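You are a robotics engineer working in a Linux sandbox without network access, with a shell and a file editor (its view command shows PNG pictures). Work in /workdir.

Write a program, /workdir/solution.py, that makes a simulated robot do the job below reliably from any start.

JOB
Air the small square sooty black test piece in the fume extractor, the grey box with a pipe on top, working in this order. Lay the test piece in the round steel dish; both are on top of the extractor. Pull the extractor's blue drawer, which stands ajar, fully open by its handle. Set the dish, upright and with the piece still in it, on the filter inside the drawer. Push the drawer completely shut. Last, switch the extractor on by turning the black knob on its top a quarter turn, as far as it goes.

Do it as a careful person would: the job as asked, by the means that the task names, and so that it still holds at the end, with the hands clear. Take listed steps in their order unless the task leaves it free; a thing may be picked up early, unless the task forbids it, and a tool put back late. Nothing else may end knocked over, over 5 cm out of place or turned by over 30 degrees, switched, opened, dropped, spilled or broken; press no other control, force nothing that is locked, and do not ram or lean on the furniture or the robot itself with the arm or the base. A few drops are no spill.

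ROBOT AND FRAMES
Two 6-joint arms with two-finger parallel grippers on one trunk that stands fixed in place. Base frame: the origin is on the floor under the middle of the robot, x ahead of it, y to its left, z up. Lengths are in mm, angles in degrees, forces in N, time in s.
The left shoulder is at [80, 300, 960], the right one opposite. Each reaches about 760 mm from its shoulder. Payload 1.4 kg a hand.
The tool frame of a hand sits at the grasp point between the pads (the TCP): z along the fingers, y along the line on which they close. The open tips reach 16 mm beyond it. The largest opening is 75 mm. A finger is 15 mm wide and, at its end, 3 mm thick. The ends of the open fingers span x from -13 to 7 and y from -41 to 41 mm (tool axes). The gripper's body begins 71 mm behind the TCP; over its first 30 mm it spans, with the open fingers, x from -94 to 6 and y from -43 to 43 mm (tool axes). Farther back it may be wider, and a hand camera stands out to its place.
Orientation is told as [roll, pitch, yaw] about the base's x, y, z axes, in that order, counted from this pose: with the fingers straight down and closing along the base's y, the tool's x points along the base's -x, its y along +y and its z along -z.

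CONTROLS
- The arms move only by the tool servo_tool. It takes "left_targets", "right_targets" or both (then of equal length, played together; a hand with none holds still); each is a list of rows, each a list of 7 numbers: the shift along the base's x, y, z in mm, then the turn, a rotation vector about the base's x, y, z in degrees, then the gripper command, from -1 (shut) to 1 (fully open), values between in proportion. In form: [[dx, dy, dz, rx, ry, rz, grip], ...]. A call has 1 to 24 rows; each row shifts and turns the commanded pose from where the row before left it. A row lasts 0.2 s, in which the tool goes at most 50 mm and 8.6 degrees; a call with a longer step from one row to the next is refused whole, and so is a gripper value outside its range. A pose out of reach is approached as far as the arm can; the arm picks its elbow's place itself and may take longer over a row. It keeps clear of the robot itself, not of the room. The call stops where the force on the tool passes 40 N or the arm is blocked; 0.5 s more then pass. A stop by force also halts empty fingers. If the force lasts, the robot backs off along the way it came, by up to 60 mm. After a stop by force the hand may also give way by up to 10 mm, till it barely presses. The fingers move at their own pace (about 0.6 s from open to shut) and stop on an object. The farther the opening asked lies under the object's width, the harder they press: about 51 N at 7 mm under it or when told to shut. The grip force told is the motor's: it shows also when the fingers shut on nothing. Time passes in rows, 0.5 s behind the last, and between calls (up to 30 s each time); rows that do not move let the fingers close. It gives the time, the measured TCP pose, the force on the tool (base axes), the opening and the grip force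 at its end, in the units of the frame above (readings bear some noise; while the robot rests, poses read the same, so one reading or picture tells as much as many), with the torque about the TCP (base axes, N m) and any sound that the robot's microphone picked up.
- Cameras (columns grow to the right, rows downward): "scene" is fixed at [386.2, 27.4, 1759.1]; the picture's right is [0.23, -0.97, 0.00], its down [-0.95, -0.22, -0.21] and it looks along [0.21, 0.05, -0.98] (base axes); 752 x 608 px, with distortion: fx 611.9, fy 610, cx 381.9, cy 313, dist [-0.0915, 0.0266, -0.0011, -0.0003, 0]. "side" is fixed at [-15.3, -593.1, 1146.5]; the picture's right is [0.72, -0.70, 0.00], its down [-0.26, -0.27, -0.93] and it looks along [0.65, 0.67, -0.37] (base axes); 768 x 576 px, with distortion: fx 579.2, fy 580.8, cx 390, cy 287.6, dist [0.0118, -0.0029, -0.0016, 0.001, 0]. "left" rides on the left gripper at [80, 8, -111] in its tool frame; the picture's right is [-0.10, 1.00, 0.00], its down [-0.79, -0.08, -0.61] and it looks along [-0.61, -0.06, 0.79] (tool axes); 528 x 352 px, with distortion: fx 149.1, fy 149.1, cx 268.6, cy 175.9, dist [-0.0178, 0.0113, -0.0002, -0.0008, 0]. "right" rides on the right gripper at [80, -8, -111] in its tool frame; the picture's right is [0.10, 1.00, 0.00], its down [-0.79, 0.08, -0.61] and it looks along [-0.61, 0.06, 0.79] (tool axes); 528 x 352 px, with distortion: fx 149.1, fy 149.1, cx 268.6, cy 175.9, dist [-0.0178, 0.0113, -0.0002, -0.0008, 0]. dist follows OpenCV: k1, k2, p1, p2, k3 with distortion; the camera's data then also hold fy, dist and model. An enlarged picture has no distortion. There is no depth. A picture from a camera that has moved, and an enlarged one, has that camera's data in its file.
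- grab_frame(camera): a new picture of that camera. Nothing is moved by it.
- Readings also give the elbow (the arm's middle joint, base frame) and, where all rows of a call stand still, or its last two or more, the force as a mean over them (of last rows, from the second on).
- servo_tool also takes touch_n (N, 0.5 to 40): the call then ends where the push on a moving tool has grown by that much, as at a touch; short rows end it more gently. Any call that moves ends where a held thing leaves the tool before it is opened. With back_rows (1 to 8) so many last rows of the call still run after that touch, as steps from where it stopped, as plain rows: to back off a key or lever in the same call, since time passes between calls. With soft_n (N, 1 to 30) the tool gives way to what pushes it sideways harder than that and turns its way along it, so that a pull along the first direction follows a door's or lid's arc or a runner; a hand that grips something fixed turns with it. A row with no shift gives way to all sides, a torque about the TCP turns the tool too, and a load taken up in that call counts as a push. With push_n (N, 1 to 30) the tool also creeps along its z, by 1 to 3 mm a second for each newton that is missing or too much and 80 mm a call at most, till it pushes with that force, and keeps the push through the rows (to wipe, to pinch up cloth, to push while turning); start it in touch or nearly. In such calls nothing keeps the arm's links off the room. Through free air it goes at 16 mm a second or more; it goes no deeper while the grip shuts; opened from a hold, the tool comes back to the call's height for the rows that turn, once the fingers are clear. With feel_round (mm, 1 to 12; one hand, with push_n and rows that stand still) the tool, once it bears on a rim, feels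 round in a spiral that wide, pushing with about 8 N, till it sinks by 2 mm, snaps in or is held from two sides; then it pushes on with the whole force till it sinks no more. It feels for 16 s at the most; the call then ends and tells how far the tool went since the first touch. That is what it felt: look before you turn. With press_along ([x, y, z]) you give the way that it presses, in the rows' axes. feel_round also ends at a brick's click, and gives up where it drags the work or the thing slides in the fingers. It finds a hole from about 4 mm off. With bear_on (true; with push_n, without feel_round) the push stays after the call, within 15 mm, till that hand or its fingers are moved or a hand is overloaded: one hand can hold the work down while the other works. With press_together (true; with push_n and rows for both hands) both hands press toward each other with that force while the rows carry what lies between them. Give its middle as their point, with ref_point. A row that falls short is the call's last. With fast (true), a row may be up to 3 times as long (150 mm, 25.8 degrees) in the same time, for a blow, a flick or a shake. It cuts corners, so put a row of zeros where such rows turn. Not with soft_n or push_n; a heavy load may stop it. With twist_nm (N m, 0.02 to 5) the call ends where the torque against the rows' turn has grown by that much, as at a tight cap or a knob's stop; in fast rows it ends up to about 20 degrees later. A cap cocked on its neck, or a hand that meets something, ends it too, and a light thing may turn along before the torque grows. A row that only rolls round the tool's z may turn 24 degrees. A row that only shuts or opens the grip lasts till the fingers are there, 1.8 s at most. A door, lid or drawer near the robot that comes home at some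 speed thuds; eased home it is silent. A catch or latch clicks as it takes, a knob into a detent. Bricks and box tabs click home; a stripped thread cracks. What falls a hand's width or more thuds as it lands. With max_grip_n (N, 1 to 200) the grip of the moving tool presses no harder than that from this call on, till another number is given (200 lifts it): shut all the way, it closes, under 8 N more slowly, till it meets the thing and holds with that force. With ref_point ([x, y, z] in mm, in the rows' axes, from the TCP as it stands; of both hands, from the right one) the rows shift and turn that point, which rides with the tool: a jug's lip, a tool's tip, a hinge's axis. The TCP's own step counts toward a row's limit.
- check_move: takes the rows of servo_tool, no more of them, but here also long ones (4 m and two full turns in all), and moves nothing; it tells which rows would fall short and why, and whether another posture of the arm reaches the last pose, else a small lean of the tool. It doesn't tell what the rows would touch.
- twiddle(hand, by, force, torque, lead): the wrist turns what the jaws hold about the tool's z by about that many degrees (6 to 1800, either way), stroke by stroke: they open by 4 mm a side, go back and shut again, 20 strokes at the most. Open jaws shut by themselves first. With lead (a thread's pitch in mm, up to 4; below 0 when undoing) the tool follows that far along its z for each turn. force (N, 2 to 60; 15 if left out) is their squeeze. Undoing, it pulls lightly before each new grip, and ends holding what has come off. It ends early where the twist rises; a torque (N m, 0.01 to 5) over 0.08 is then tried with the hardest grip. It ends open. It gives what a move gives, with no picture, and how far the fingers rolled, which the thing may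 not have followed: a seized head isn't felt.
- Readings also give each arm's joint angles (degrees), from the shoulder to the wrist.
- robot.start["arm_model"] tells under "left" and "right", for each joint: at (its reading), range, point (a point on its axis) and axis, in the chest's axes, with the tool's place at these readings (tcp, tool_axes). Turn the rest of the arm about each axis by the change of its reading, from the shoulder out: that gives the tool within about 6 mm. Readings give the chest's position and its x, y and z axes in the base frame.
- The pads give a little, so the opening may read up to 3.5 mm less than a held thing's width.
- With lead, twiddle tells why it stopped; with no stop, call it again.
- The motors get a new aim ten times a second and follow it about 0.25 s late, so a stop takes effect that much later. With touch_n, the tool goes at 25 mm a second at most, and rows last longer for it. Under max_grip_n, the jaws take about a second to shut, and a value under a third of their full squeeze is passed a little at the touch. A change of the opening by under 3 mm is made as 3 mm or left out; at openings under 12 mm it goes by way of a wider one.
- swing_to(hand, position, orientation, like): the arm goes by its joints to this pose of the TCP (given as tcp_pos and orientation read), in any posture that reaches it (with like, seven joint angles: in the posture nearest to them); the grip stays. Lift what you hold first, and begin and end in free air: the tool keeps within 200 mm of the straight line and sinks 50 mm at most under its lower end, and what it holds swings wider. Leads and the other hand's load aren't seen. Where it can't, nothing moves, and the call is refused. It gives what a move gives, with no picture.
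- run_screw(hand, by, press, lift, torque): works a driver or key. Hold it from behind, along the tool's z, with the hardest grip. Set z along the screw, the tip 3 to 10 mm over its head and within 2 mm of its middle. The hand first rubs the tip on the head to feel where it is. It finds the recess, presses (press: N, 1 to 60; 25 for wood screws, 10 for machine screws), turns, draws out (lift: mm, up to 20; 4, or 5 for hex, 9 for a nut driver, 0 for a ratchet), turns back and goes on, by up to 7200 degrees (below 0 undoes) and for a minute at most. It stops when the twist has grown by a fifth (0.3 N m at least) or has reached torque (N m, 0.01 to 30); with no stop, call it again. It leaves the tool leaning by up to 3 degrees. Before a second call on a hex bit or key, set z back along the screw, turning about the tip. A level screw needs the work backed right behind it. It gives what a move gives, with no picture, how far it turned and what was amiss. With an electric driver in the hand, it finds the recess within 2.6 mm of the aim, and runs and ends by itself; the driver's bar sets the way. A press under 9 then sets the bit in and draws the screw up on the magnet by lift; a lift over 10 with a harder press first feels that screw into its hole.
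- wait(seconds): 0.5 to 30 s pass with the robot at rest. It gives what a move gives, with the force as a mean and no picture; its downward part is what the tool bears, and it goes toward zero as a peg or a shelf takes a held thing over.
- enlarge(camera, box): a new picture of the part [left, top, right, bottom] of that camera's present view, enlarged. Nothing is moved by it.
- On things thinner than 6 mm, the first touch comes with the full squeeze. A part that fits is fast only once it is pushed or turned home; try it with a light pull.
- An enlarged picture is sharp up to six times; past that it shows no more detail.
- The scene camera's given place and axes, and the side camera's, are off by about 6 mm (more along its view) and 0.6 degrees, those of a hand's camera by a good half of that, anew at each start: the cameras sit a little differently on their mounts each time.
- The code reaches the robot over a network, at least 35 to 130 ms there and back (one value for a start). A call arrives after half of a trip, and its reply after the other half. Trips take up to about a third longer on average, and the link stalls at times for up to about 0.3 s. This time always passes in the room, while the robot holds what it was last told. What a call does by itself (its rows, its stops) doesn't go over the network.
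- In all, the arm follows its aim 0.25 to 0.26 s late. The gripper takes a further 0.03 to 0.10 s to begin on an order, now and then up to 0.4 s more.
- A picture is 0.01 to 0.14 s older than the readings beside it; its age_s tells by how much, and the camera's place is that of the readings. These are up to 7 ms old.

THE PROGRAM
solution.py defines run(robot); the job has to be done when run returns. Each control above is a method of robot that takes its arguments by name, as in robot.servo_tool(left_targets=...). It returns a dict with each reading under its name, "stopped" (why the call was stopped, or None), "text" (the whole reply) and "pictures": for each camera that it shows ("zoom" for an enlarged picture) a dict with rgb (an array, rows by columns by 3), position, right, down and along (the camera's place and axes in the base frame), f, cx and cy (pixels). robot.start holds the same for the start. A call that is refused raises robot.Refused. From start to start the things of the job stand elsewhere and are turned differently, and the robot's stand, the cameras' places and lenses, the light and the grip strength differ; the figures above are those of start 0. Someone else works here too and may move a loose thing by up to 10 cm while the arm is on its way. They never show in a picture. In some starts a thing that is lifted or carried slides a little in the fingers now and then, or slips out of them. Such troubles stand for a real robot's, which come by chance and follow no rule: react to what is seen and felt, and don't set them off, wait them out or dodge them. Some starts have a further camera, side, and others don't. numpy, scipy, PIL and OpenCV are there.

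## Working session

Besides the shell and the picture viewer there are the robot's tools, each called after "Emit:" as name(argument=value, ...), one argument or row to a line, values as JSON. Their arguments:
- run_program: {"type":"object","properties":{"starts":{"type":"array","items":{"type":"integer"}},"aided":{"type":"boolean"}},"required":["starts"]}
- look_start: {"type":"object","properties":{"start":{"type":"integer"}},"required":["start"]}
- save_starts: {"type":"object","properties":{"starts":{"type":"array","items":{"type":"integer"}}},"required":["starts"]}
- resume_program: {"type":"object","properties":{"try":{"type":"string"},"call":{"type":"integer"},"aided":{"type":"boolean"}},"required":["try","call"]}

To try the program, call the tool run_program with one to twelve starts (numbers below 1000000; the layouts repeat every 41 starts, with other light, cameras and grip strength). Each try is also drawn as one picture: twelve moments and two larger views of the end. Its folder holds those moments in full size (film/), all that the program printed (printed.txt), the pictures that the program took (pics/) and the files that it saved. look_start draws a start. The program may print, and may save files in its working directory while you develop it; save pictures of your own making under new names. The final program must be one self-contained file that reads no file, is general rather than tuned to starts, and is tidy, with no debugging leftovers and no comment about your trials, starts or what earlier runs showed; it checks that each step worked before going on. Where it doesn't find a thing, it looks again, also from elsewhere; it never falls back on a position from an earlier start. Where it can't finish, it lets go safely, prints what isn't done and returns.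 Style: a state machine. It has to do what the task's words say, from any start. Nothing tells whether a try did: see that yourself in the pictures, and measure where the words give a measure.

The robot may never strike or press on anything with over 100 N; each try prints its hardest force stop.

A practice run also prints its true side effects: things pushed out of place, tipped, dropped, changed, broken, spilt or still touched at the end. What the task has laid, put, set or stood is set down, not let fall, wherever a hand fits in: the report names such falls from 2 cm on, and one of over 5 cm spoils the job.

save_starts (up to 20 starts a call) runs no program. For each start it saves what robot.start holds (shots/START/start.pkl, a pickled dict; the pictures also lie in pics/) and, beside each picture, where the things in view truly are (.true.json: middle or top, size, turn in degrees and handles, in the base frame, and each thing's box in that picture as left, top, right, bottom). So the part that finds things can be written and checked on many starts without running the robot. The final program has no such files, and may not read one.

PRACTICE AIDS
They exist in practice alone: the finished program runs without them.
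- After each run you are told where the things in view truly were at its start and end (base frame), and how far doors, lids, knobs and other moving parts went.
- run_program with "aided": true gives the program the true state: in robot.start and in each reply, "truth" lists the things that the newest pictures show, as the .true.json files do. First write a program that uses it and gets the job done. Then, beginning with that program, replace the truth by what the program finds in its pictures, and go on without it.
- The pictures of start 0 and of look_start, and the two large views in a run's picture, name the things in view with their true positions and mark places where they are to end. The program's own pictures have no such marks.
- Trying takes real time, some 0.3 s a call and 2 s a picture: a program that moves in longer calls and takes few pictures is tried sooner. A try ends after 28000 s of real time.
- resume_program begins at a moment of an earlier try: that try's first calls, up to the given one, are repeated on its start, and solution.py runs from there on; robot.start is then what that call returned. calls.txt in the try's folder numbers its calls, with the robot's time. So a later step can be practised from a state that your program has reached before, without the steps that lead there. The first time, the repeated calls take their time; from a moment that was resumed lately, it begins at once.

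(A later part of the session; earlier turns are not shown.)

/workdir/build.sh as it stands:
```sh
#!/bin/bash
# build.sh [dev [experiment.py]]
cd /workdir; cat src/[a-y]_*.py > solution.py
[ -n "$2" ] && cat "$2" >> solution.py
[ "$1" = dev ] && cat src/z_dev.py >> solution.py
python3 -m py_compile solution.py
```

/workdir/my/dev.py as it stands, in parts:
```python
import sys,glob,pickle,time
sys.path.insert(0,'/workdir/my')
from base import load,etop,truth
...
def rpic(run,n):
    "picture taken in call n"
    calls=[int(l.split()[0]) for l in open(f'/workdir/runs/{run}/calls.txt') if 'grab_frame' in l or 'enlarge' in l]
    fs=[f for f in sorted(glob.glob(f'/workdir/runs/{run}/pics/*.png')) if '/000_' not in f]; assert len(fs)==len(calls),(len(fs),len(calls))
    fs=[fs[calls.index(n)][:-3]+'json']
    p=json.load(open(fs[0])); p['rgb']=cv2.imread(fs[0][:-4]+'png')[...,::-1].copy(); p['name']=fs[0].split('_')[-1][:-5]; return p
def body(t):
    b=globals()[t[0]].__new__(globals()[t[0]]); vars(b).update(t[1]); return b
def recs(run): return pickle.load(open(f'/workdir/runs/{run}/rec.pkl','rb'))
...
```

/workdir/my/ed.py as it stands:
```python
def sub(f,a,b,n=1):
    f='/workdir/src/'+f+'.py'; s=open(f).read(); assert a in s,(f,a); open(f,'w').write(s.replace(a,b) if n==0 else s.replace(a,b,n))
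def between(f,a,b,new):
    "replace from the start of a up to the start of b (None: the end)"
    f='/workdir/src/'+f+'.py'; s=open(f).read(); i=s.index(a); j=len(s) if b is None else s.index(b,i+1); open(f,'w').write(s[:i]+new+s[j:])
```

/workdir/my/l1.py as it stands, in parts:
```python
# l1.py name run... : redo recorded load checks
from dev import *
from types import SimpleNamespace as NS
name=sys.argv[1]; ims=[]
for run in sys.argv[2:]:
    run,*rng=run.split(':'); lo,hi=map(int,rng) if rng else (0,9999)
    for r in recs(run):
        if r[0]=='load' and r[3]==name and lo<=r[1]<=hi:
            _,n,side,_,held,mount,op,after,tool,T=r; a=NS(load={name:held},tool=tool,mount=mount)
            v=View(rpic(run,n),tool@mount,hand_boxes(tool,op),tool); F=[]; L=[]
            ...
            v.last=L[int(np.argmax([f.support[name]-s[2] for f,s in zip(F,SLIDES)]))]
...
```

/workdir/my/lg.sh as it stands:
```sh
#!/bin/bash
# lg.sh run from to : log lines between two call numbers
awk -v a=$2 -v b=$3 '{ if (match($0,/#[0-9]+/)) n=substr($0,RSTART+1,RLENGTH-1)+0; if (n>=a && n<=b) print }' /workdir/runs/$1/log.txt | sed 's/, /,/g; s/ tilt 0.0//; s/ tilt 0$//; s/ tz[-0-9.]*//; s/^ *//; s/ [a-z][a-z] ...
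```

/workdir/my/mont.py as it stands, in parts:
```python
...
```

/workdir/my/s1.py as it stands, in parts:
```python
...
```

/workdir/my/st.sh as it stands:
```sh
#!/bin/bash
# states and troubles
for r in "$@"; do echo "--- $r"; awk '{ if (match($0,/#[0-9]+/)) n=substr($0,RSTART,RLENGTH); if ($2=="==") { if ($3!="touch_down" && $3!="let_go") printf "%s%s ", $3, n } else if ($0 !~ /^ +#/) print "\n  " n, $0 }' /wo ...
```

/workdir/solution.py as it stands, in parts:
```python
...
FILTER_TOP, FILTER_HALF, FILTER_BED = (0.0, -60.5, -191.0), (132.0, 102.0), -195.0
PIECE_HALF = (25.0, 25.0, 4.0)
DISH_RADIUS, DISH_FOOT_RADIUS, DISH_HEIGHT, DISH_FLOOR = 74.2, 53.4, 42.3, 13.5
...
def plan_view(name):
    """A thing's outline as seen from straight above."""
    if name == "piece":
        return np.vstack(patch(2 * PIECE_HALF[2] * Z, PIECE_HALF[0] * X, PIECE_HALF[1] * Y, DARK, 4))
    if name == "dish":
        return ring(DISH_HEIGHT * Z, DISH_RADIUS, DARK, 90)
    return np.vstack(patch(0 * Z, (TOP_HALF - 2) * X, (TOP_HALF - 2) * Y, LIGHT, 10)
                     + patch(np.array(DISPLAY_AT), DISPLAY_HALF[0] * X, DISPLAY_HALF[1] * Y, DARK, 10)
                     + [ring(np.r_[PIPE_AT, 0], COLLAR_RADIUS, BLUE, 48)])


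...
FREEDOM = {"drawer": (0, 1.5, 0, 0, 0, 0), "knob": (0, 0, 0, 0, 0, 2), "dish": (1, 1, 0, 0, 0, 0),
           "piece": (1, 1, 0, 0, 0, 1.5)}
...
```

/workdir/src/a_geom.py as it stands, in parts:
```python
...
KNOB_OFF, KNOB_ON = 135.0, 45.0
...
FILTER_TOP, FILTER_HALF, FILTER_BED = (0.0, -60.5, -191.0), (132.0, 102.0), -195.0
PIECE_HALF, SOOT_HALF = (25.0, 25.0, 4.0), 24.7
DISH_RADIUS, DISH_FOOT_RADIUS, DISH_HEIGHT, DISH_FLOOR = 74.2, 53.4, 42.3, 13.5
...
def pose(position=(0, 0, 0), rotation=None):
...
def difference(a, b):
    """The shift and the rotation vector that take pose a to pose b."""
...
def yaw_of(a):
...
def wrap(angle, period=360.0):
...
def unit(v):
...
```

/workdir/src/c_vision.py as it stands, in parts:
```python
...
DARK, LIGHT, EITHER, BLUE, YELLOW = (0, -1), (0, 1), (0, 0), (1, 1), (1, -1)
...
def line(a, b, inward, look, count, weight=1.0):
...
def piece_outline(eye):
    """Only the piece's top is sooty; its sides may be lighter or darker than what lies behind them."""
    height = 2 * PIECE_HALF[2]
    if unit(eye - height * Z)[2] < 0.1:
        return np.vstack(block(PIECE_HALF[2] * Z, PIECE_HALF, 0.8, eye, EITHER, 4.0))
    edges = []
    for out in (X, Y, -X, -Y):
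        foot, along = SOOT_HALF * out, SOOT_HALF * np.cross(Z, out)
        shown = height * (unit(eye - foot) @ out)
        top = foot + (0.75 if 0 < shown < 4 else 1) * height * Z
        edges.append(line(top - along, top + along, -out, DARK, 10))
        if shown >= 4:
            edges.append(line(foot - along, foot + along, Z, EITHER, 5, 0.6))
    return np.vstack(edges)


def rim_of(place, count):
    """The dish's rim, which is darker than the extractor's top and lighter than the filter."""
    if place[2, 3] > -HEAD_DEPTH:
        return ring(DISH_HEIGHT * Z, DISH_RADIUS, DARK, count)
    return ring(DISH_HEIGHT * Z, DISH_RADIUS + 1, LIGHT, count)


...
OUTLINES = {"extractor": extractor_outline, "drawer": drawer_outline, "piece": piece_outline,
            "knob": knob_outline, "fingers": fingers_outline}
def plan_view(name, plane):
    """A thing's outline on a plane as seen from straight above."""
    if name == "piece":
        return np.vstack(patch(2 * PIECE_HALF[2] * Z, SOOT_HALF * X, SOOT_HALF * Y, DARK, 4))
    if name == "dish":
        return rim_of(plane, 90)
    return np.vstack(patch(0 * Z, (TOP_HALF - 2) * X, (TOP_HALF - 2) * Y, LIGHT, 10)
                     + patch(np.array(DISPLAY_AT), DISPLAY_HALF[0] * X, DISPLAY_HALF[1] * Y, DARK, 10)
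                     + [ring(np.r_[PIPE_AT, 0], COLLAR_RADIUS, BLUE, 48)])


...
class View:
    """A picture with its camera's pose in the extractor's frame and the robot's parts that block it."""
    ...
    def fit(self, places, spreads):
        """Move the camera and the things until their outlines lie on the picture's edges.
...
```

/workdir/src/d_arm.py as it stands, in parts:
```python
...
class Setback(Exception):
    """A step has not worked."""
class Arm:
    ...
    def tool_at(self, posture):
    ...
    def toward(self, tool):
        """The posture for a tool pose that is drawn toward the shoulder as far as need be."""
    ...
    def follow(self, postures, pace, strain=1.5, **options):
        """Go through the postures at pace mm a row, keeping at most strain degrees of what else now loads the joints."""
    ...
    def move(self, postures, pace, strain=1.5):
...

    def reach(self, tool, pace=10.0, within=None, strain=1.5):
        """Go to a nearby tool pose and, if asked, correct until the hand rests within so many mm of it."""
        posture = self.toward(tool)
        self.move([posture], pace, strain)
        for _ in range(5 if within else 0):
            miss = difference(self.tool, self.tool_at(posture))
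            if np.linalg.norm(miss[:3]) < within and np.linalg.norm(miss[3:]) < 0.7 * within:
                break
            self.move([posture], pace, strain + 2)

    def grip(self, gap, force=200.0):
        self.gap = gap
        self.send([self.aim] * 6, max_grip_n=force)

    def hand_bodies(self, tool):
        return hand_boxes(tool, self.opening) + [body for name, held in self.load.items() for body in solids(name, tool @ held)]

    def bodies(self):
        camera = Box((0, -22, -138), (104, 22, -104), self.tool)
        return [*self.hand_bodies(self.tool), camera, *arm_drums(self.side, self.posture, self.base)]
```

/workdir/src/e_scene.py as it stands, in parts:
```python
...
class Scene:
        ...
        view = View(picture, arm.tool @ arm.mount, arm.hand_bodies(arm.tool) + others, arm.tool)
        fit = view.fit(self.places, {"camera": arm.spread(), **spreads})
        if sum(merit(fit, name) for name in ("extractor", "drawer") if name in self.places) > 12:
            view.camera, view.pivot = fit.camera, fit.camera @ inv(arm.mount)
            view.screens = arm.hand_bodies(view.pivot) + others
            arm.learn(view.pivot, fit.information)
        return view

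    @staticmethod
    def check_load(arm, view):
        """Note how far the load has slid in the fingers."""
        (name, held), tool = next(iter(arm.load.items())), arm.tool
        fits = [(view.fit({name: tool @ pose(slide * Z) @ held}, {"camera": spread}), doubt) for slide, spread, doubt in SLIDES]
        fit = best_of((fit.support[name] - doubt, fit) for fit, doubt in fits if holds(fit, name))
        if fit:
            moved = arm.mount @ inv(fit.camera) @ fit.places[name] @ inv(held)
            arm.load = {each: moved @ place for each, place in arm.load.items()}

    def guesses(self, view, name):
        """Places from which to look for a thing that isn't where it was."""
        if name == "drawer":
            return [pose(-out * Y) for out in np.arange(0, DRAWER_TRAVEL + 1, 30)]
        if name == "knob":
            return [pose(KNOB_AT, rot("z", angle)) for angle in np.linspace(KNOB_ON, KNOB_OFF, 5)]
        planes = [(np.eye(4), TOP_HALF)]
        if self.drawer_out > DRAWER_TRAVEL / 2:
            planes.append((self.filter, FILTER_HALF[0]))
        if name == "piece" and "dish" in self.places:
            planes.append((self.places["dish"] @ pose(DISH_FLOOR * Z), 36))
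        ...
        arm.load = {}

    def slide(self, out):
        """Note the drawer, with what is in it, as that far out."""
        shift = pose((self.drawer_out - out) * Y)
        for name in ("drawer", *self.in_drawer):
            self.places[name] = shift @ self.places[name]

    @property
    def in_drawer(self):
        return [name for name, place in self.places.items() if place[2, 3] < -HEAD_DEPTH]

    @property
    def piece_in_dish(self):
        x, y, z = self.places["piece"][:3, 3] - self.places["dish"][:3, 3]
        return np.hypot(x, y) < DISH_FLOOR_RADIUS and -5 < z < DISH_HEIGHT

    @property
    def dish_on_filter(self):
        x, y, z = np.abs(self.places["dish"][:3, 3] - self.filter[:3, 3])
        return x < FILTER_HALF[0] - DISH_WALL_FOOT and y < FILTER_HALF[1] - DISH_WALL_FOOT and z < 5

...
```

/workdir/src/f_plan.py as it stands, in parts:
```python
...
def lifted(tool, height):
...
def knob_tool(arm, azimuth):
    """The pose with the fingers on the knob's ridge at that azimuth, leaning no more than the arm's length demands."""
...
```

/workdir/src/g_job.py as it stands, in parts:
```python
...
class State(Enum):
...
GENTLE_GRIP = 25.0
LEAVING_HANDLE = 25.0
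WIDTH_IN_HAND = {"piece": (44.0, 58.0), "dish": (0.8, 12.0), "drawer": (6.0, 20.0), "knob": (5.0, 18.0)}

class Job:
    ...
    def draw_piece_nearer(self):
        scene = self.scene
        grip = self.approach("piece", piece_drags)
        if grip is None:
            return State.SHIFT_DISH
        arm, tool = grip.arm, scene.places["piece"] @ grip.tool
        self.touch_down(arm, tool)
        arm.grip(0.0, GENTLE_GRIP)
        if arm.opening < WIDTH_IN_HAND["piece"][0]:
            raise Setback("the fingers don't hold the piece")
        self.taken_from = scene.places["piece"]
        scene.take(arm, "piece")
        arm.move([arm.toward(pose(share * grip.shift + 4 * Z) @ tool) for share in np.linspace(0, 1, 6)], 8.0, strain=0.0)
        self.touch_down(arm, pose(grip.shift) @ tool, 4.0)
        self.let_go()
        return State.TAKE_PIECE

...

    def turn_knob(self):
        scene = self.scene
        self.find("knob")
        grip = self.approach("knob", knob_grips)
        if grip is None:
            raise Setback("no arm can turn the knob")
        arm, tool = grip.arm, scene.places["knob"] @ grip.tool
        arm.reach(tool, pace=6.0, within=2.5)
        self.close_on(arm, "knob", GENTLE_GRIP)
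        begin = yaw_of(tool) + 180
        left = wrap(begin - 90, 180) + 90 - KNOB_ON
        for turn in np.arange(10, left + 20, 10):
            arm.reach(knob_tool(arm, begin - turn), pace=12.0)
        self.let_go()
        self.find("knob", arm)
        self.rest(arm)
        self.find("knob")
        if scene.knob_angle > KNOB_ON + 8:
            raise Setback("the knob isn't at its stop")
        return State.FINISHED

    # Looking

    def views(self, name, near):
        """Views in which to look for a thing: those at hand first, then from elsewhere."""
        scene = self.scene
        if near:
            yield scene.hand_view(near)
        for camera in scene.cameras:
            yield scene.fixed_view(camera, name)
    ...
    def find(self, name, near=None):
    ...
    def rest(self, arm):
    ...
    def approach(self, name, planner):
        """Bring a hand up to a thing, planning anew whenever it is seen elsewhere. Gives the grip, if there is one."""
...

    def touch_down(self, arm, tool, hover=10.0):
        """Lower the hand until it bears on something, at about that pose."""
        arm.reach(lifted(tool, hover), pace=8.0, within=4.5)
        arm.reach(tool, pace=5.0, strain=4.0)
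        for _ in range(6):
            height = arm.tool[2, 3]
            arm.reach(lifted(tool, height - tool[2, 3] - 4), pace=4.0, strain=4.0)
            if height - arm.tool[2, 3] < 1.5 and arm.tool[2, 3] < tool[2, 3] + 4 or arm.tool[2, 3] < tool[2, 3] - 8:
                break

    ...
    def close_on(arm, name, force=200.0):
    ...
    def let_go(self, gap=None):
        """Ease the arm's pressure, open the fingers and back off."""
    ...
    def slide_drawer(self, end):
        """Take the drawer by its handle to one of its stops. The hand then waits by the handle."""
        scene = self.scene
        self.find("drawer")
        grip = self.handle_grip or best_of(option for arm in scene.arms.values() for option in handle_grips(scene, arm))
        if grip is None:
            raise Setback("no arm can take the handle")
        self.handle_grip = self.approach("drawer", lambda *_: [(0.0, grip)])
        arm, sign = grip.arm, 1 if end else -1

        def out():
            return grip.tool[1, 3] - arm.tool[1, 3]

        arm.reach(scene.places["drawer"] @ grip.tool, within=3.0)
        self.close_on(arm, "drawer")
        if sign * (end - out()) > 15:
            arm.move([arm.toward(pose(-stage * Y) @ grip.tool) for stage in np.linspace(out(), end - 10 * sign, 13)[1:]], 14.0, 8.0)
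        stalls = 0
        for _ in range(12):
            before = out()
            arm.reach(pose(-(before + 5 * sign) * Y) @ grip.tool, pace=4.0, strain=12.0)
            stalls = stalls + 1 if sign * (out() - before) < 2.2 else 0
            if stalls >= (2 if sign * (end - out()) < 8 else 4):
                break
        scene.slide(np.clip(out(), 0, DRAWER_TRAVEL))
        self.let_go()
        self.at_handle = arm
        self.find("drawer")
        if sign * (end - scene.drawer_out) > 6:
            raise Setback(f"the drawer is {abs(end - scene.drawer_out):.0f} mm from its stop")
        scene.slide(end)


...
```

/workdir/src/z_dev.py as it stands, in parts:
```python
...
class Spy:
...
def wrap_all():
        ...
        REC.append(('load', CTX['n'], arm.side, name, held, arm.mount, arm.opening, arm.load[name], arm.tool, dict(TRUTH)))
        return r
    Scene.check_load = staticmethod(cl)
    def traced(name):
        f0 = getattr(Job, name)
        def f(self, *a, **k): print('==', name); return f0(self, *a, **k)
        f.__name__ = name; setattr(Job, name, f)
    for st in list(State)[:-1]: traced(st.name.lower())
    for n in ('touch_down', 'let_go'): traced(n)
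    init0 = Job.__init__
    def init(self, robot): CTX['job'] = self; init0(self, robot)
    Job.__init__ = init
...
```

```bash
cd /workdir/my && cat > /tmp/e.py <<'E'
import sys; sys.path.insert(0,'/workdir/my')
from ed import *
between('c_vision','    for out in (X, Y, -X, -Y):','def rim_of','''    for out in (X, Y, -X, -Y):
        foot, along = PIECE_HALF[0] * out + 0.6 * Z, PIECE_HALF[0] * np.cross(Z, out)
        side_shown = height * (unit(eye - foot) @ out)
        edge = foot if 0 < side_shown < 4 else foot + (height - 1) * Z
        edges.append(line(edge - along, edge + along, -out, DARK, 10))
        if side_shown >= 4:
            edges.append(line(foot - along, foot + along, Z, EITHER, 5, 0.6))
    return np.vstack(edges)


''')
sub('a_geom','PIECE_HALF, SOOT_HALF = (25.0, 25.0, 4.0), 24.7','PIECE_HALF = (25.0, 25.0, 4.0)')
sub('c_vision','SOOT_HALF * X, SOOT_HALF * Y','PIECE_HALF[0] * X, PIECE_HALF[1] * Y')
E
python3 /tmp/e.py; python3 l1.py piece 014_start3 014_start22 | cut -c1-130;  python3 s1.py piece 014_start3 014_start4:1:70 014_start22 014_start30 011_start6:70:160 | sed 's/  */ /g; s/014_start//'
```

```text
014_start3 20 0.85/31 0.86/31 0.86/31 [-0.4 -0.1  1.2 -0.1  1.4  0. ] err [0.6 0.6 1.8] tilt 2/0
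014_start3 22 0.74/32 0.83/31 0.84/31 [ 3.2 -1.4  0.8 -0.3 -8.6  0. ] err [-4.5 -7.6  4.1] tilt 8/12
014_start22 23 0.83/29 0.85/29 0.86/29 [-2.5  0.2  0.5  0.1  1.6 -0.3] err [ 0.1 -0.6  1.5] tilt 2/0
014_start22 25 0.59/28 0.86/29 0.86/29 [ -0.2  -0.4   8.2   0.1 -10.2   0.4] err [ 3.7  0.3 -2. ] tilt 9/12
3 8 zoom True 0.84/40 [-0.7 0.7 0. -0.6] | 0.52/40
3 10 left False 0.60/45 [ 0.5 0.1 0. -0.3] | 0.22/23
3 12 left False 0.65/45 [ 1. -0.4 0. 0.2] | 0.35/36
3 36 zoom True 0.79/40 [-0.3 -0.5 -0.5 0. ]
3 62 zoom True 0.79/40 [-0.3 0.2 -0.5 -0.7]
4 9 zoom True 0.92/40 [-0.2 0.8 0. -0.1] | 0.78/26
4 11 left False 0.64/45 [1.2 1.2 0. 0.1] | 0.00/0
4 13 left False 0.62/45 [0.5 0.6 0. 0.9] | 0.43/12
4 15 left True 0.69/45 [ 0.8 0.6 0. -0. ]
4 17 left True 0.78/45 [2.4 0.1 0. 0. ]
4 38 zoom True 0.82/40 [-0.1 -0.5 -0.5 0.1]
4 61 zoom True 0.83/40 [-0.3 0.1 -0.5 -0.1]
22 8 zoom True 0.93/40 [-0.8 0.9 0. -0.5] | 0.59/23
22 10 left False 0.63/45 [ 0.4 -0.4 0. 0. ] | 0.20/24
22 12 left True 0.73/40 [-0.9 0.8 0. -0.3] | 0.28/39
22 14 left True 0.77/45 [-1.4 0.8 0. 0.1]
22 16 left True 0.70/45 [-0.4 0.5 0. 0.1]
22 39 zoom True 0.91/40 [-1.3 0.3 -0.5 -0.4]
22 69 zoom True 0.93/40 [-1.1 0.5 -0.5 -0.3]
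22 97 zoom True 0.87/40 [-2.1 -5. -0.5 -0.3]
30 9 zoom True 0.93/40 [ 0.5 -0.6 0. -0.2] | 0.47/40
30 11 left True 0.83/45 [ 1.7 -0.1 0. 0. ]
30 13 left False 0.58/58 [ 7.2 -24.8 0. 23.5] | 0.67/32
30 14 zoom False 0.96/16 [ 0.4 -0.8 0. 0. ] | 0.48/40
30 15 zoom False 0.64/33 [0.5 0.2 0. 0.1] | 0.51/40
30 34 zoom False 0.94/23 [ 0.3 0.5 0. -0.3] | 0.47/40
30 35 zoom False 0.56/39 [ 0.1 1.9 0. -0.9] | 0.51/40
30 37 left False 0.53/28 [-54. -9.8 0. 1.4] | 0.49/14
30 38 zoom False 0.49/40 [ 146.8 -256.9 0. -9.4] | 0.48/40
30 39 zoom False 0.63/30 [-0.2 2.5 0. -0.5] | 0.00/0
30 41 left True 0.84/45 [ 3.1 1. 0. -0.1]
30 66 zoom True 0.85/40 [ 1.1 -0.1 -0.5 0.2]
30 108 zoom True 0.86/40 [ 1.1 0.3 -0.5 -0.1]
30 138 zoom True 0.75/40 [ 0.3 -0.3 -0.5 0.7]
011_start6 76 zoom True 0.92/40 [0.7 0.2 0. 0.4] | 0.35/26
011_start6 79 left True 0.77/45 [ 2. -0.3 0. -0.3]
011_start6 81 left False 0.58/17 [-61.4 -99.8 0. 33.3] | 0.00/0
011_start6 82 zoom True 0.91/30 [0.7 0.2 0. 0.3]
011_start6 104 zoom True 0.95/40 [ 0.5 0.1 -0.5 -0.7]
011_start6 126 zoom True 0.95/40 [ 0.3 0.1 -0.5 -0.6]
011_start6 156 zoom True 0.94/40 [-0.2 -0.5 -0.5 -0.5] | 0.58/40
```

```bash
cd /workdir/my && cat > /tmp/x.py <<'E'
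import sys; sys.path.insert(0,'/workdir/my')
import dev
from dev import *
V=[]
for run in ('014_start3','014_start4','014_start22','014_start30','011_start6'):
    for r in recs(run):
        if r[0]=='spot' and r[2]=='piece' and r[1]<130 and r[7]:
            p=rpic(run,r[1]); v=View(p,r[3],[body(b) for b in r[4]]); P=r[6]; el=unit(r[3][:3,3]-P['piece'][:3,3])[2]
            if el>.25: V.append(('hand' if p['name']!='zoom' else 'top' if el>.6 else 'side',v,P))
def mk(a,z1,b,z2,thr):
    def f(eye):
        edges=[]
        for out in (X,Y,-X,-Y):
            foot,along=25*out+.6*Z,25*np.cross(Z,out); s=8*(unit(eye-foot)@out)
            e=b*out+z2*Z if s<=0 else foot if s<thr else a*out+z1*Z
            edges.append(line(e-along,e+along,-out,DARK,10))
            if s>=thr: edges.append(line(foot-along,foot+along,Z,EITHER,5,.6))
        return np.vstack(edges)
    return f
for par in ((25,7.6,25,7.6,4),(24,8,25,7.6,4),(23,8,25,7.6,4),(24,8.5,25,7.6,4),(24,8.5,24.5,8,4),(24,8.5,25,8,4),(24,8.5,25,8,2.5),(23.5,8.5,24.7,8,2.5),(24.5,9,24.5,8.5,2.5)):
    dev.OUTLINES['piece']=mk(*par); S={}
    for k,v,P in V: S.setdefault(k,[]).append(v.fit(P,{'piece':2*np.array(FREEDOM['piece'])}).support['piece'])
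    print(par,{k:(round(float(np.mean(s)),2),round(float(min(s)),2)) for k,s in S.items()})
E
python3 /tmp/x.py
```

```text
(25, 7.6, 25, 7.6, 4) {'top': (0.86, 0.56), 'hand': (0.7, 0.58)}
(24, 8, 25, 7.6, 4) {'top': (0.88, 0.73), 'hand': (0.83, 0.73)}
(23, 8, 25, 7.6, 4) {'top': (0.89, 0.79), 'hand': (0.85, 0.73)}
(24, 8.5, 25, 7.6, 4) {'top': (0.88, 0.78), 'hand': (0.85, 0.73)}
(24, 8.5, 24.5, 8, 4) {'top': (0.89, 0.8), 'hand': (0.88, 0.78)}
(24, 8.5, 25, 8, 4) {'top': (0.87, 0.74), 'hand': (0.81, 0.65)}
(24, 8.5, 25, 8, 2.5) {'top': (0.81, 0.69), 'hand': (0.81, 0.69)}
(23.5, 8.5, 24.7, 8, 2.5) {'top': (0.86, 0.75), 'hand': (0.88, 0.77)}
(24.5, 9, 24.5, 8.5, 2.5) {'top': (0.82, 0.68), 'hand': (0.83, 0.69)}
```

```bash
cd /workdir/my && cat > /tmp/e.py <<'E'
import sys; sys.path.insert(0,'/workdir/my')
from ed import *
between('c_vision','    for out in (X, Y, -X, -Y):','def rim_of','''    for out in (X, Y, -X, -Y):
        foot, along = PIECE_HALF[0] * out + 0.6 * Z, PIECE_HALF[0] * np.cross(Z, out)
        side_shown = height * (unit(eye - foot) @ out)
        if side_shown >= 4:
            soot = SOOT_HALF * out + height * Z
            edges += [line(soot - along, soot + along, -out, DARK, 10), line(foot - along, foot + along, Z, EITHER, 5, 0.6)]
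        else:
            edge = foot if side_shown > 0 else (PIECE_HALF[0] - 0.5) * out + height * Z
            edges.append(line(edge - along, edge + along, -out, DARK, 10))
    return np.vstack(edges)


''')
sub('a_geom','PIECE_HALF = (25.0, 25.0, 4.0)','PIECE_HALF, SOOT_HALF = (25.0, 25.0, 4.0), 23.5')
between('d_arm','    def reach','    def grip','''    def reach(self, tool, pace=10.0, within=None, strain=1.5):
        """Go to a nearby tool pose and, if asked, correct until the hand rests within so many mm of it or is held up."""
        posture = self.toward(tool)
        self.move([posture], pace, strain)
        for _ in range(5 if within else 0):
            before = self.tool
            shift, turn = np.linalg.norm(difference(before, self.tool_at(posture)).reshape(2, 3), axis=1)
            if shift < within and turn < 0.7 * within:
                break
            self.move([posture], pace, strain + 2)
            if shift > 8 and np.linalg.norm(difference(before, self.tool)[:3]) < 0.25 * shift:
                break

    def press(self, shift, strain):
        """Ask for a small shift on top of the present pressure. Gives how far the hand has followed it."""
        before = self.tool
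        self.follow([self.toward(pose(shift) @ before)], 4.0, strain)
        return unit(shift) @ difference(before, self.tool)[:3]

''')
between('g_job','    def touch_down','    @staticmethod','''    @staticmethod
    def touch_down(arm, tool, hover=10.0):
        """Lower the hand until it bears on something, at about that pose."""
        arm.reach(lifted(tool, hover), pace=8.0, within=4.5)
        arm.reach(tool, pace=5.0, strain=4.0)
        stalls = 0
        for _ in range(8):
            stalls = stalls + 1 if arm.press(-4 * Z, strain=4.0) < 1.5 else 0
            above = arm.tool[2, 3] - tool[2, 3]
            if stalls >= (1 if above < 3 else 3) or above < -8:
                break

''')
between('g_job','        arm.reach(scene.places["drawer"] @ grip.tool, within=3.0)','        self.let_go()','''        arm.reach(scene.places["drawer"] @ grip.tool, within=3.5)
        self.close_on(arm, "drawer")
        if left() > 15:
            arm.move([arm.toward(pose(way * ahead) @ arm.tool) for way in np.linspace(0, left() - 10, 13)[1:]], 14.0, 8.0)
        stalls = 0
        for _ in range(12):
            stalls = stalls + 1 if arm.press(5 * ahead, strain=12.0) < 2.5 else 0
            if stalls >= (1 if left() < 0 else 2 if left() < 8 else 4) or left() < 5 and arm.force > FIRM_PUSH:
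                break
        scene.slide(abs(end - max(left(), 0)))
''')
sub('g_job','''        arm, sign = grip.arm, 1 if end else -1

        def out():
            return grip.tool[1, 3] - arm.tool[1, 3]
''','''        arm, ahead = grip.arm, -Y if end else Y

        def left():
            return ahead @ (grip.tool[:3, 3] - end * Y - arm.tool[:3, 3])
''')
sub('g_job','if sign * (end - scene.drawer_out) > 6:','if ahead[1] * (scene.drawer_out - end) > 5:')
sub('g_job','LEAVING_HANDLE = 25.0\n','FIRM_PUSH = 26.0\nLEAVING_HANDLE = 25.0\n')
sub('d_arm','''    @property
    def shoulder''','''    @property
    def force(self):
        return np.linalg.norm(self.reply[self.side + "_ft_force"])

    @property
    def shoulder''')
between('g_job','    def turn_knob','    # Looking','''    def turn_knob(self):
        scene = self.scene
        self.find("knob")
        grip = self.approach("knob", knob_grips)
        if grip is None:
            raise Setback("no arm can turn the knob")
        arm, tool = grip.arm, scene.places["knob"] @ grip.tool
        arm.reach(tool, pace=6.0, within=3.0)
        self.close_on(arm, "knob", GENTLE_GRIP)
        begin = yaw_of(tool) + 180
        stop = begin - (wrap(begin - 90, 180) + 90 - KNOB_ON)
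        arm.move([arm.toward(knob_tool(arm, azimuth)) for azimuth in np.linspace(begin, stop + 2, 10)[1:]], 10.0)
        opening = arm.opening
        for beyond in (3, 7, 11, 15):
            arm.reach(knob_tool(arm, stop - beyond), pace=8.0, strain=4.0)
            if arm.opening > opening + 1.2:  # at its stop, the ridge pries the fingers apart
                break
            opening = min(opening, arm.opening)
        arm.grip(grip.gap)
        self.let_go()
        self.rest(arm)
        self.find("knob")
        if scene.knob_angle > KNOB_ON + 4:
            raise Setback("the knob isn't at its stop")
        return State.FINISHED

''')
sub('z_dev',"for n in ('touch_down', 'let_go'): traced(n)","traced('let_go')")
E
python3 /tmp/e.py; cd ..; ./build.sh dev
```

```text
(no output)
```

Emit:
run_program(
  starts=[0,3,6,9,15,32],
  aided=true,
)

```text
start 0: the program ran to its end; ended at 225 s after 108 calls; force stops 1, the hardest at 40 N; side effects: none; picture: runs/015_start0/film.png
truly, at the start (base frame, mm): sooty test piece middle [761.0, 263.0, 804.0], turned -6.0 degrees; steel parts dish middle [655.0, 67.0, 821.0], turned -40.0 degrees; filter drawer middle [617.0, -33.0, 607.0], slid to 60.0 (shut 0.0, open 300.0); used filter middle [693.0, 42.0, 584.0], turned -45.0 degrees; extractor switch middle [587.0, 121.0, 811.0], turned to 0.0 degrees (shut 0.0, open 90.0); fire extinguisher middle [225.0, -580.0, 809.0], turned -135.0 degrees
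truly, at the end (base frame, mm): sooty test piece middle [761.0, 263.0, 804.0], turned -6.0 degrees; steel parts dish middle [655.0, 67.0, 821.0], turned -40.0 degrees; filter drawer middle [617.0, -33.0, 607.0], slid to 60.0 (shut 0.0, open 300.0); used filter middle [693.0, 42.0, 584.0], turned -45.0 degrees; extractor switch middle [587.0, 121.0, 811.0], turned to 0.0 degrees (shut 0.0, open 90.0); fire extinguisher middle [225.0, -580.0, 809.0], turned -135.0 degrees
truly, parts that move: filter drawer slides from 0 (shut) to 300 (open) mm: 60 at the start, 60 to 60 on the way, 60 at the end; extractor switch turns from 0 (shut) to 90 (open) degrees: 0 at the start, 0 to 0 on the way, 0 at the end

start 3: the program ran to its end; ended at 268 s after 126 calls; force stops 0; side effects: none; picture: runs/015_start3/film.png
truly, at the start (base frame, mm): sooty test piece middle [610.0, 287.0, 804.0], turned -32.0 degrees; steel parts dish middle [602.0, 87.0, 821.0], turned 63.0 degrees; filter drawer middle [441.0, -68.0, 607.0], slid to 60.0 (shut 0.0, open 300.0); used filter middle [516.0, 7.0, 584.0], turned -45.0 degrees; extractor switch middle [410.0, 85.0, 811.0], turned to 0.0 degrees (shut 0.0, open 90.0)
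truly, at the end (base frame, mm): filter drawer middle [483.0, -26.0, 607.0], slid to -0.0 (shut 0.0, open 300.0); used filter middle [559.0, 49.0, 584.0], turned -45.0 degrees; extractor switch middle [411.0, 85.0, 811.0], turned to 90.0 degrees (shut 0.0, open 90.0)
truly, parts that move: filter drawer slides from 0 (shut) to 300 (open) mm: 60 at the start, -0 to 300 on the way, -0 at the end; extractor switch turns from 0 (shut) to 90 (open) degrees: 0 at the start, 0 to 90 on the way, 90 at the end

start 6: the program ran to its end; ended at 450 s after 225 calls; force stops 0; side effects: none; picture: runs/015_start6/film.png
truly, at the start (base frame, mm): sooty test piece middle [781.0, 247.0, 804.0], turned -122.0 degrees; steel parts dish middle [652.0, 173.0, 821.0], turned 112.0 degrees; filter drawer middle [617.0, -33.0, 607.0], slid to 60.0 (shut 0.0, open 300.0); used filter middle [693.0, 42.0, 584.0], turned -45.0 degrees; extractor switch middle [587.0, 121.0, 811.0], turned to 0.0 degrees (shut 0.0, open 90.0); fire extinguisher middle [225.0, -580.0, 809.0], turned -135.0 degrees
truly, at the end (base frame, mm): sooty test piece middle [743.0, 83.0, 623.0], turned -127.0 degrees; steel parts dish middle [744.0, 82.0, 626.0], turned 86.0 degrees; filter drawer middle [660.0, 9.0, 607.0], slid to -0.0 (shut 0.0, open 300.0); used filter middle [735.0, 85.0, 584.0], turned -45.0 degrees; extractor switch middle [587.0, 120.0, 811.0], turned to 90.0 degrees (shut 0.0, open 90.0); fire extinguisher middle [225.0, -580.0, 809.0], turned -135.0 degrees
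truly, parts that move: filter drawer slides from 0 (shut) to 300 (open) mm: 60 at the start, -0 to 300 on the way, -0 at the end; extractor switch turns from 0 (shut) to 90 (open) degrees: 0 at the start, 0 to 90 on the way, 90 at the end

start 9: the program ran to its end; ended at 289 s after 139 calls; force stops 0; side effects: none; picture: runs/015_start9/film.png
truly, at the start (base frame, mm): sooty test piece middle [713.0, 315.0, 804.0], turned -43.0 degrees; steel parts dish middle [706.0, 72.0, 821.0], turned 136.0 degrees; filter drawer middle [582.0, -68.0, 607.0], slid to 60.0 (shut 0.0, open 300.0); used filter middle [658.0, 7.0, 584.0], turned -45.0 degrees; extractor switch middle [552.0, 85.0, 811.0], turned to 0.0 degrees (shut 0.0, open 90.0); fire extinguisher middle [190.0, -615.0, 809.0], turned -135.0 degrees
truly, at the end (base frame, mm): sooty test piece middle [721.0, 32.0, 623.0], turned -22.0 degrees; steel parts dish middle [708.0, 38.0, 626.0], turned 134.0 degrees; filter drawer middle [625.0, -26.0, 607.0], slid to -0.0 (shut 0.0, open 300.0); used filter middle [700.0, 49.0, 584.0], turned -45.0 degrees; extractor switch middle [552.0, 85.0, 811.0], turned to 89.9 degrees (shut 0.0, open 90.0); fire extinguisher middle [190.0, -615.0, 809.0], turned -135.0 degrees
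truly, parts that move: filter drawer slides from 0 (shut) to 300 (open) mm: 60 at the start, -0 to 300 on the way, -0 at the end; extractor switch turns from 0 (shut) to 90 (open) degrees: 0 at the start, 0 to 90 on the way, 89.9 at the end

start 15: the program ran to its end; ended at 285 s after 128 calls; force stops 0; side effects: none; picture: runs/015_start15/film.png
truly, at the start (base frame, mm): sooty test piece middle [442.0, 661.0, 804.0], turned 75.0 degrees; steel parts dish middle [522.0, 520.0, 821.0], turned -13.0 degrees; filter drawer middle [510.0, 363.0, 607.0], slid to 60.0 (shut 0.0, open 300.0); used filter middle [510.0, 470.0, 584.0], turned 0.0 degrees; extractor switch middle [380.0, 450.0, 811.0], turned to 0.0 degrees (shut 0.0, open 90.0); fire extinguisher middle [619.0, -301.0, 809.0], turned -90.0 degrees
truly, at the end (base frame, mm): sooty test piece middle [513.0, 526.0, 623.0], turned 22.0 degrees; steel parts dish middle [513.0, 527.0, 626.0], turned -17.0 degrees; filter drawer middle [510.0, 423.0, 607.0], slid to -0.0 (shut 0.0, open 300.0); used filter middle [510.0, 530.0, 584.0], turned 0.0 degrees; extractor switch middle [380.0, 450.0, 811.0], turned to 90.0 degrees (shut 0.0, open 90.0); fire extinguisher middle [619.0, -301.0, 809.0], turned -90.0 degrees
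truly, parts that move: filter drawer slides from 0 (shut) to 300 (open) mm: 60 at the start, -0 to 300 on the way, -0 at the end; extractor switch turns from 0 (shut) to 90 (open) degrees: 0 at the start, 0 to 90 on the way, 90 at the end

start 32: the program ran to its end; ended at 216 s after 104 calls; force stops 0; side effects: none; picture: runs/015_start32/film.png
truly, at the start (base frame, mm): sooty test piece middle [768.0, 276.0, 804.0], turned 9.0 degrees; steel parts dish middle [672.0, 23.0, 821.0], turned -49.0 degrees; filter drawer middle [617.0, -104.0, 607.0], slid to 60.0 (shut 0.0, open 300.0); used filter middle [693.0, -28.0, 584.0], turned -45.0 degrees; extractor switch middle [587.0, 50.0, 811.0], turned to 0.0 degrees (shut 0.0, open 90.0); fire extinguisher middle [225.0, -650.0, 809.0], turned -135.0 degrees
truly, at the end (base frame, mm): sooty test piece middle [768.0, 276.0, 804.0], turned 9.0 degrees; steel parts dish middle [672.0, 23.0, 821.0], turned -49.0 degrees; filter drawer middle [617.0, -104.0, 607.0], slid to 60.0 (shut 0.0, open 300.0); used filter middle [693.0, -28.0, 584.0], turned -45.0 degrees; extractor switch middle [587.0, 50.0, 811.0], turned to 0.0 degrees (shut 0.0, open 90.0); fire extinguisher middle [225.0, -650.0, 809.0], turned -135.0 degrees
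truly, parts that move: filter drawer slides from 0 (shut) to 300 (open) mm: 60 at the start, 60 to 60 on the way, 60 at the end; extractor switch turns from 0 (shut) to 90 (open) degrees: 0 at the start, 0 to 0 on the way, 0 at the end
```

```bash
cd /workdir/my; ./st.sh 015_start{0,3,6,9,15,32} | cut -c1-200; ./lg.sh 015_start0 6 26 170;  ./lg.sh 015_start32 6 20 170
```

```text
--- 015_start0
survey take_piece#7 
  #17 [95s] TAKE_PIECE: the left arm was stopped: stopped in row 5 (left hand): the force on the tool passed its limit at 40 N (the readings are from after the stop); the commanded pose is now the mea
take_piece#19 
  #30 [134s] TAKE_PIECE: the piece isn't in sight
take_piece#30 
  #41 [172s] TAKE_PIECE: the piece isn't in sight
take_piece#41 
  #52 [208s] TAKE_PIECE: the piece isn't in sight
take_piece#52 
  #63 [233s] TAKE_PIECE: the piece isn't in sight
take_piece#63 
  #74 [265s] TAKE_PIECE: the piece isn't in sight
take_piece#74 
  #85 [300s] TAKE_PIECE: the piece isn't in sight
take_piece#85 
  #96 [339s] TAKE_PIECE: the piece isn't in sight
take_piece#96 
  #107 [376s] TAKE_PIECE: the piece isn't in sight
  #108 [379s] Not done: laying the test piece in the dish, opening the drawer, setting the dish on the filter, shutting the drawer, switching the extractor on
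  #108 real 379s
--- 015_start3
survey take_piece#6 lay_piece#25 open_drawer#37 take_dish#57 set_dish#69 shut_drawer#84 turn_knob#108 
  #126 [376s] The job is done.
  #126 real 376s
--- 015_start6
survey take_piece#7 draw_piece_nearer#9 take_piece#28 lay_piece#44 open_drawer#55 take_dish#74 set_dish#87 shut_drawer#104 
  #121 [364s] SHUT_DRAWER: the drawer doesn't stay in place
shut_drawer#121 
  #138 [414s] SHUT_DRAWER: the drawer doesn't stay in place
shut_drawer#138 
  #155 [453s] SHUT_DRAWER: the drawer doesn't stay in place
shut_drawer#155 
  #172 [496s] SHUT_DRAWER: the drawer doesn't stay in place
shut_drawer#172 turn_knob#205 
  #225 [608s] The job is done.
  #225 real 608s
--- 015_start9
survey take_piece#7 
  #15 [97s] TAKE_PIECE: the piece isn't in sight
take_piece#15 lay_piece#32 open_drawer#47 take_dish#66 set_dish#81 shut_drawer#98 turn_knob#117 
  #139 [362s] The job is done.
  #139 real 362s
--- 015_start15
survey take_piece#7 lay_piece#20 open_drawer#31 take_dish#54 set_dish#69 shut_drawer#84 turn_knob#107 
  #128 [368s] The job is done.
  #128 real 368s
--- 015_start32
survey take_piece#7 
  #15 [96s] TAKE_PIECE: the piece isn't in sight
take_piece#15 
  #26 [135s] TAKE_PIECE: the piece isn't in sight
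take_piece#26 
  #37 [172s] TAKE_PIECE: the piece isn't in sight
take_piece#37 
  #48 [199s] TAKE_PIECE: the piece isn't in sight
take_piece#48 
  #59 [226s] TAKE_PIECE: the piece isn't in sight
take_piece#59 
  #70 [262s] TAKE_PIECE: the piece isn't in sight
take_piece#70 
  #81 [304s] TAKE_PIECE: the piece isn't in sight
take_piece#81 
  #92 [343s] TAKE_PIECE: the piece isn't in sight
take_piece#92 
  #103 [373s] TAKE_PIECE: the piece isn't in sight
  #104 [376s] Not done: laying the test piece in the dish, opening the drawer, setting the dish on the filter, shutting the drawer, switching the extractor on
  #104 real 376s
#6 r n6 d[-93,0,102] at [-28.5,-639.5,187.5] q[-1,4,99,77,0,0] F[3,1,1] o75.1 
#7 spot drawer fixed True 0.71/166 0.38/164 [0.0,-58.6,0.0] yaw 0 true 60.0
[64s] == take_piece
#8 spot dish fixed True 0.71/120 0.18/72 [-43.5,-127.7,0.0] yaw 0 true [-44.4,-129.4,0.0] yaw 5
#9 spot piece fixed True 0.94/40 0.60/26 [-107.6,84.6,0.0] yaw 39 true [-108.1,84.2,0.0] yaw 39
#10 l n17 d[450,-38,-121] at [-112.5,80.1,95.7] q[-2,67,40,15,-9,-9] F[5,0,3] o75.1 
#11 look l  jump [-11.6,-6.9,3.0,0.8,-0.8,0.9] ex0.76/89 di0.70/30 pi0.93/45
#11 spot piece hand True 0.93/45 [-108.5,84.3,0.0] yaw 39 true [-108.1,84.2,0.0] yaw 39
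#12 l n3 d[8,-4,-45] at [-116.0,79.3,54.2] q[-2,75,32,16,-10,-9] F[2,0,2] o75.1 
#13 look l  jump [-0.7,-0.7,2.3,0.3,-0.3,-0.1] ex0.72/100 di0.52/33 pi0.90/45
#13 spot piece hand True 0.90/45 [-107.4,86.0,0.0] yaw 38 true [-108.1,84.2,0.0] yaw 39
#14 l n3 d[2,2,-17] at [-115.2,79.1,36.7] q[-2,78,32,14,-10,-10] F[-5,0,2] o75.1 
#15 l n4 d[-2,5,-22] at [-115.4,82.8,15.5] q[-2,82,27,15,-10,-10] F[-6,-1,1] o74.7 
#16 l n3 d[1,-5,12] at [-115.3,79.4,20.5] q[-2,80,30,15,-10,-10] F[-14,0,2] o75.1 
#17 l n5 d[2,3,-16] at [-116.6,80.4,9.3] q[-2,83,25,17,-10,-10] F[3,0,0] o75.1 stopped in row 5 (left hand): the force on the tool passed its limit at 40 N (the readings 
[95s] TAKE_PIECE: the left arm was stopped: stopped in row 5 (left hand): the force on the tool passed its limit at 40 N (the readings are from after the stop); the comma
[95s] == let_go
#18 l n7 d[-1,1,1] at [-116.3,80.7,16.2] q[-2,80,31,13,-10,-10] F[-12,1,2] o75.1 
#19 l n9 d[-1,0,71] at [-119.2,79.9,78.0] q[-2,74,29,20,-9,-10] F[-9,0,0] o75.1 
[97s] == take_piece
#20 spot dish fixed True 0.71/120 [-43.5,-127.7,0.0] yaw 0 true [-44.4,-129.4,0.0] yaw 5
#21 spot piece fixed False 0.61/26 0.40/22 [-107.4,86.0,0.0] yaw 38 true [-108.1,84.2,0.0] yaw 39
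#22 spot piece fixed False 0.90/16 0.45/45 [-107.4,86.0,0.0] yaw 38 true [-108.1,84.2,0.0] yaw 39
#23 l n18 d[-461,35,128] at [-458.7,-219.1,197.8] q[-1,4,97,80,-1,0] F[0,0,-2] o75.1 
#24 spot piece fixed True 0.94/40 [-107.6,84.6,0.0] yaw 39 true [-108.1,84.2,0.0] yaw 39
#25 l n18 d[465,-37,-132] at [-118.7,80.7,82.6] q[-1,66,50,1,-11,-8] F[-12,1,1] o75.1 
#26 look l  jump [0.0,-1.1,-1.4,0.0,0.2,0.1] ex0.75/93 di0.68/28 pi0.91/45
#26 spot piece hand True 0.91/45 [-108.1,84.8,0.0] yaw 38 true [-108.1,84.2,0.0] yaw 39
#6 r n6 d[-93,0,102] at [-82.8,-585.0,186.5] q[0,4,100,77,0,0] F[1,0,-2] o75.0 
#7 spot drawer fixed True 0.60/166 0.21/136 [0.0,-60.0,0.0] yaw 0 true 60.0
[65s] == take_piece
#8 spot dish fixed True 0.60/109 0.17/106 [-49.2,-97.9,0.0] yaw 0 true [-51.5,-98.3,0.0] yaw -4
#9 spot piece fixed True 0.93/40 0.39/23 [-160.9,148.6,0.0] yaw 54 true [-162.5,148.5,0.0] yaw -36
#10 l n17 d[458,-24,-87] at [-165.3,142.1,93.0] q[-4,65,43,10,12,10] F[-10,1,1] o75.0 
#11 look l  jump [-5.5,3.2,3.5,0.5,0.6,0.8] ex0.48/94 pi0.93/45
#11 spot piece hand True 0.93/45 [-161.8,147.3,0.0] yaw 55 true [-162.5,148.5,0.0] yaw -36
#12 l n3 d[-2,-9,-53] at [-167.6,139.7,44.0] q[-4,68,46,4,12,10] F[-2,1,2] o75.0 
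#13 look l  jump [0.2,-0.2,0.4,0.2,-0.0,0.3] ex0.49/97 pi0.85/45
#13 spot piece hand False 0.85/45 0.47/45 [-161.8,147.3,0.0] yaw 55 true [-162.5,148.5,0.0] yaw -36
#14 spot piece fixed False 0.75/11 0.40/23 [-161.8,147.3,0.0] yaw 55 true [-162.5,148.5,0.0] yaw -36
#15 spot piece fixed False 0.78/12 0.37/25 [-161.8,147.3,0.0] yaw 55 true [-162.5,148.5,0.0] yaw -36
[96s] TAKE_PIECE: the piece isn't in sight
[96s] == take_piece
#16 spot dish fixed True 0.58/109 [-49.3,-97.8,0.0] yaw 0 true [-51.5,-98.3,0.0] yaw -4
#17 spot piece fixed False 0.69/15 0.32/23 [-161.8,147.3,0.0] yaw 55 true [-162.5,148.5,0.0] yaw -36
#18 spot piece fixed False 0.41/25 0.31/31 [-161.8,147.3,0.0] yaw 55 true [-162.5,148.5,0.0] yaw -36
#19 l n18 d[-453,35,139] at [-503.8,-157.9,187.9] q[0,4,98,77,0,0] F[4,-1,2] o75.0 
#20 spot piece fixed True 0.93/40 [-160.9,148.6,0.0] yaw 54 true [-162.5,148.5,0.0] yaw -36
```

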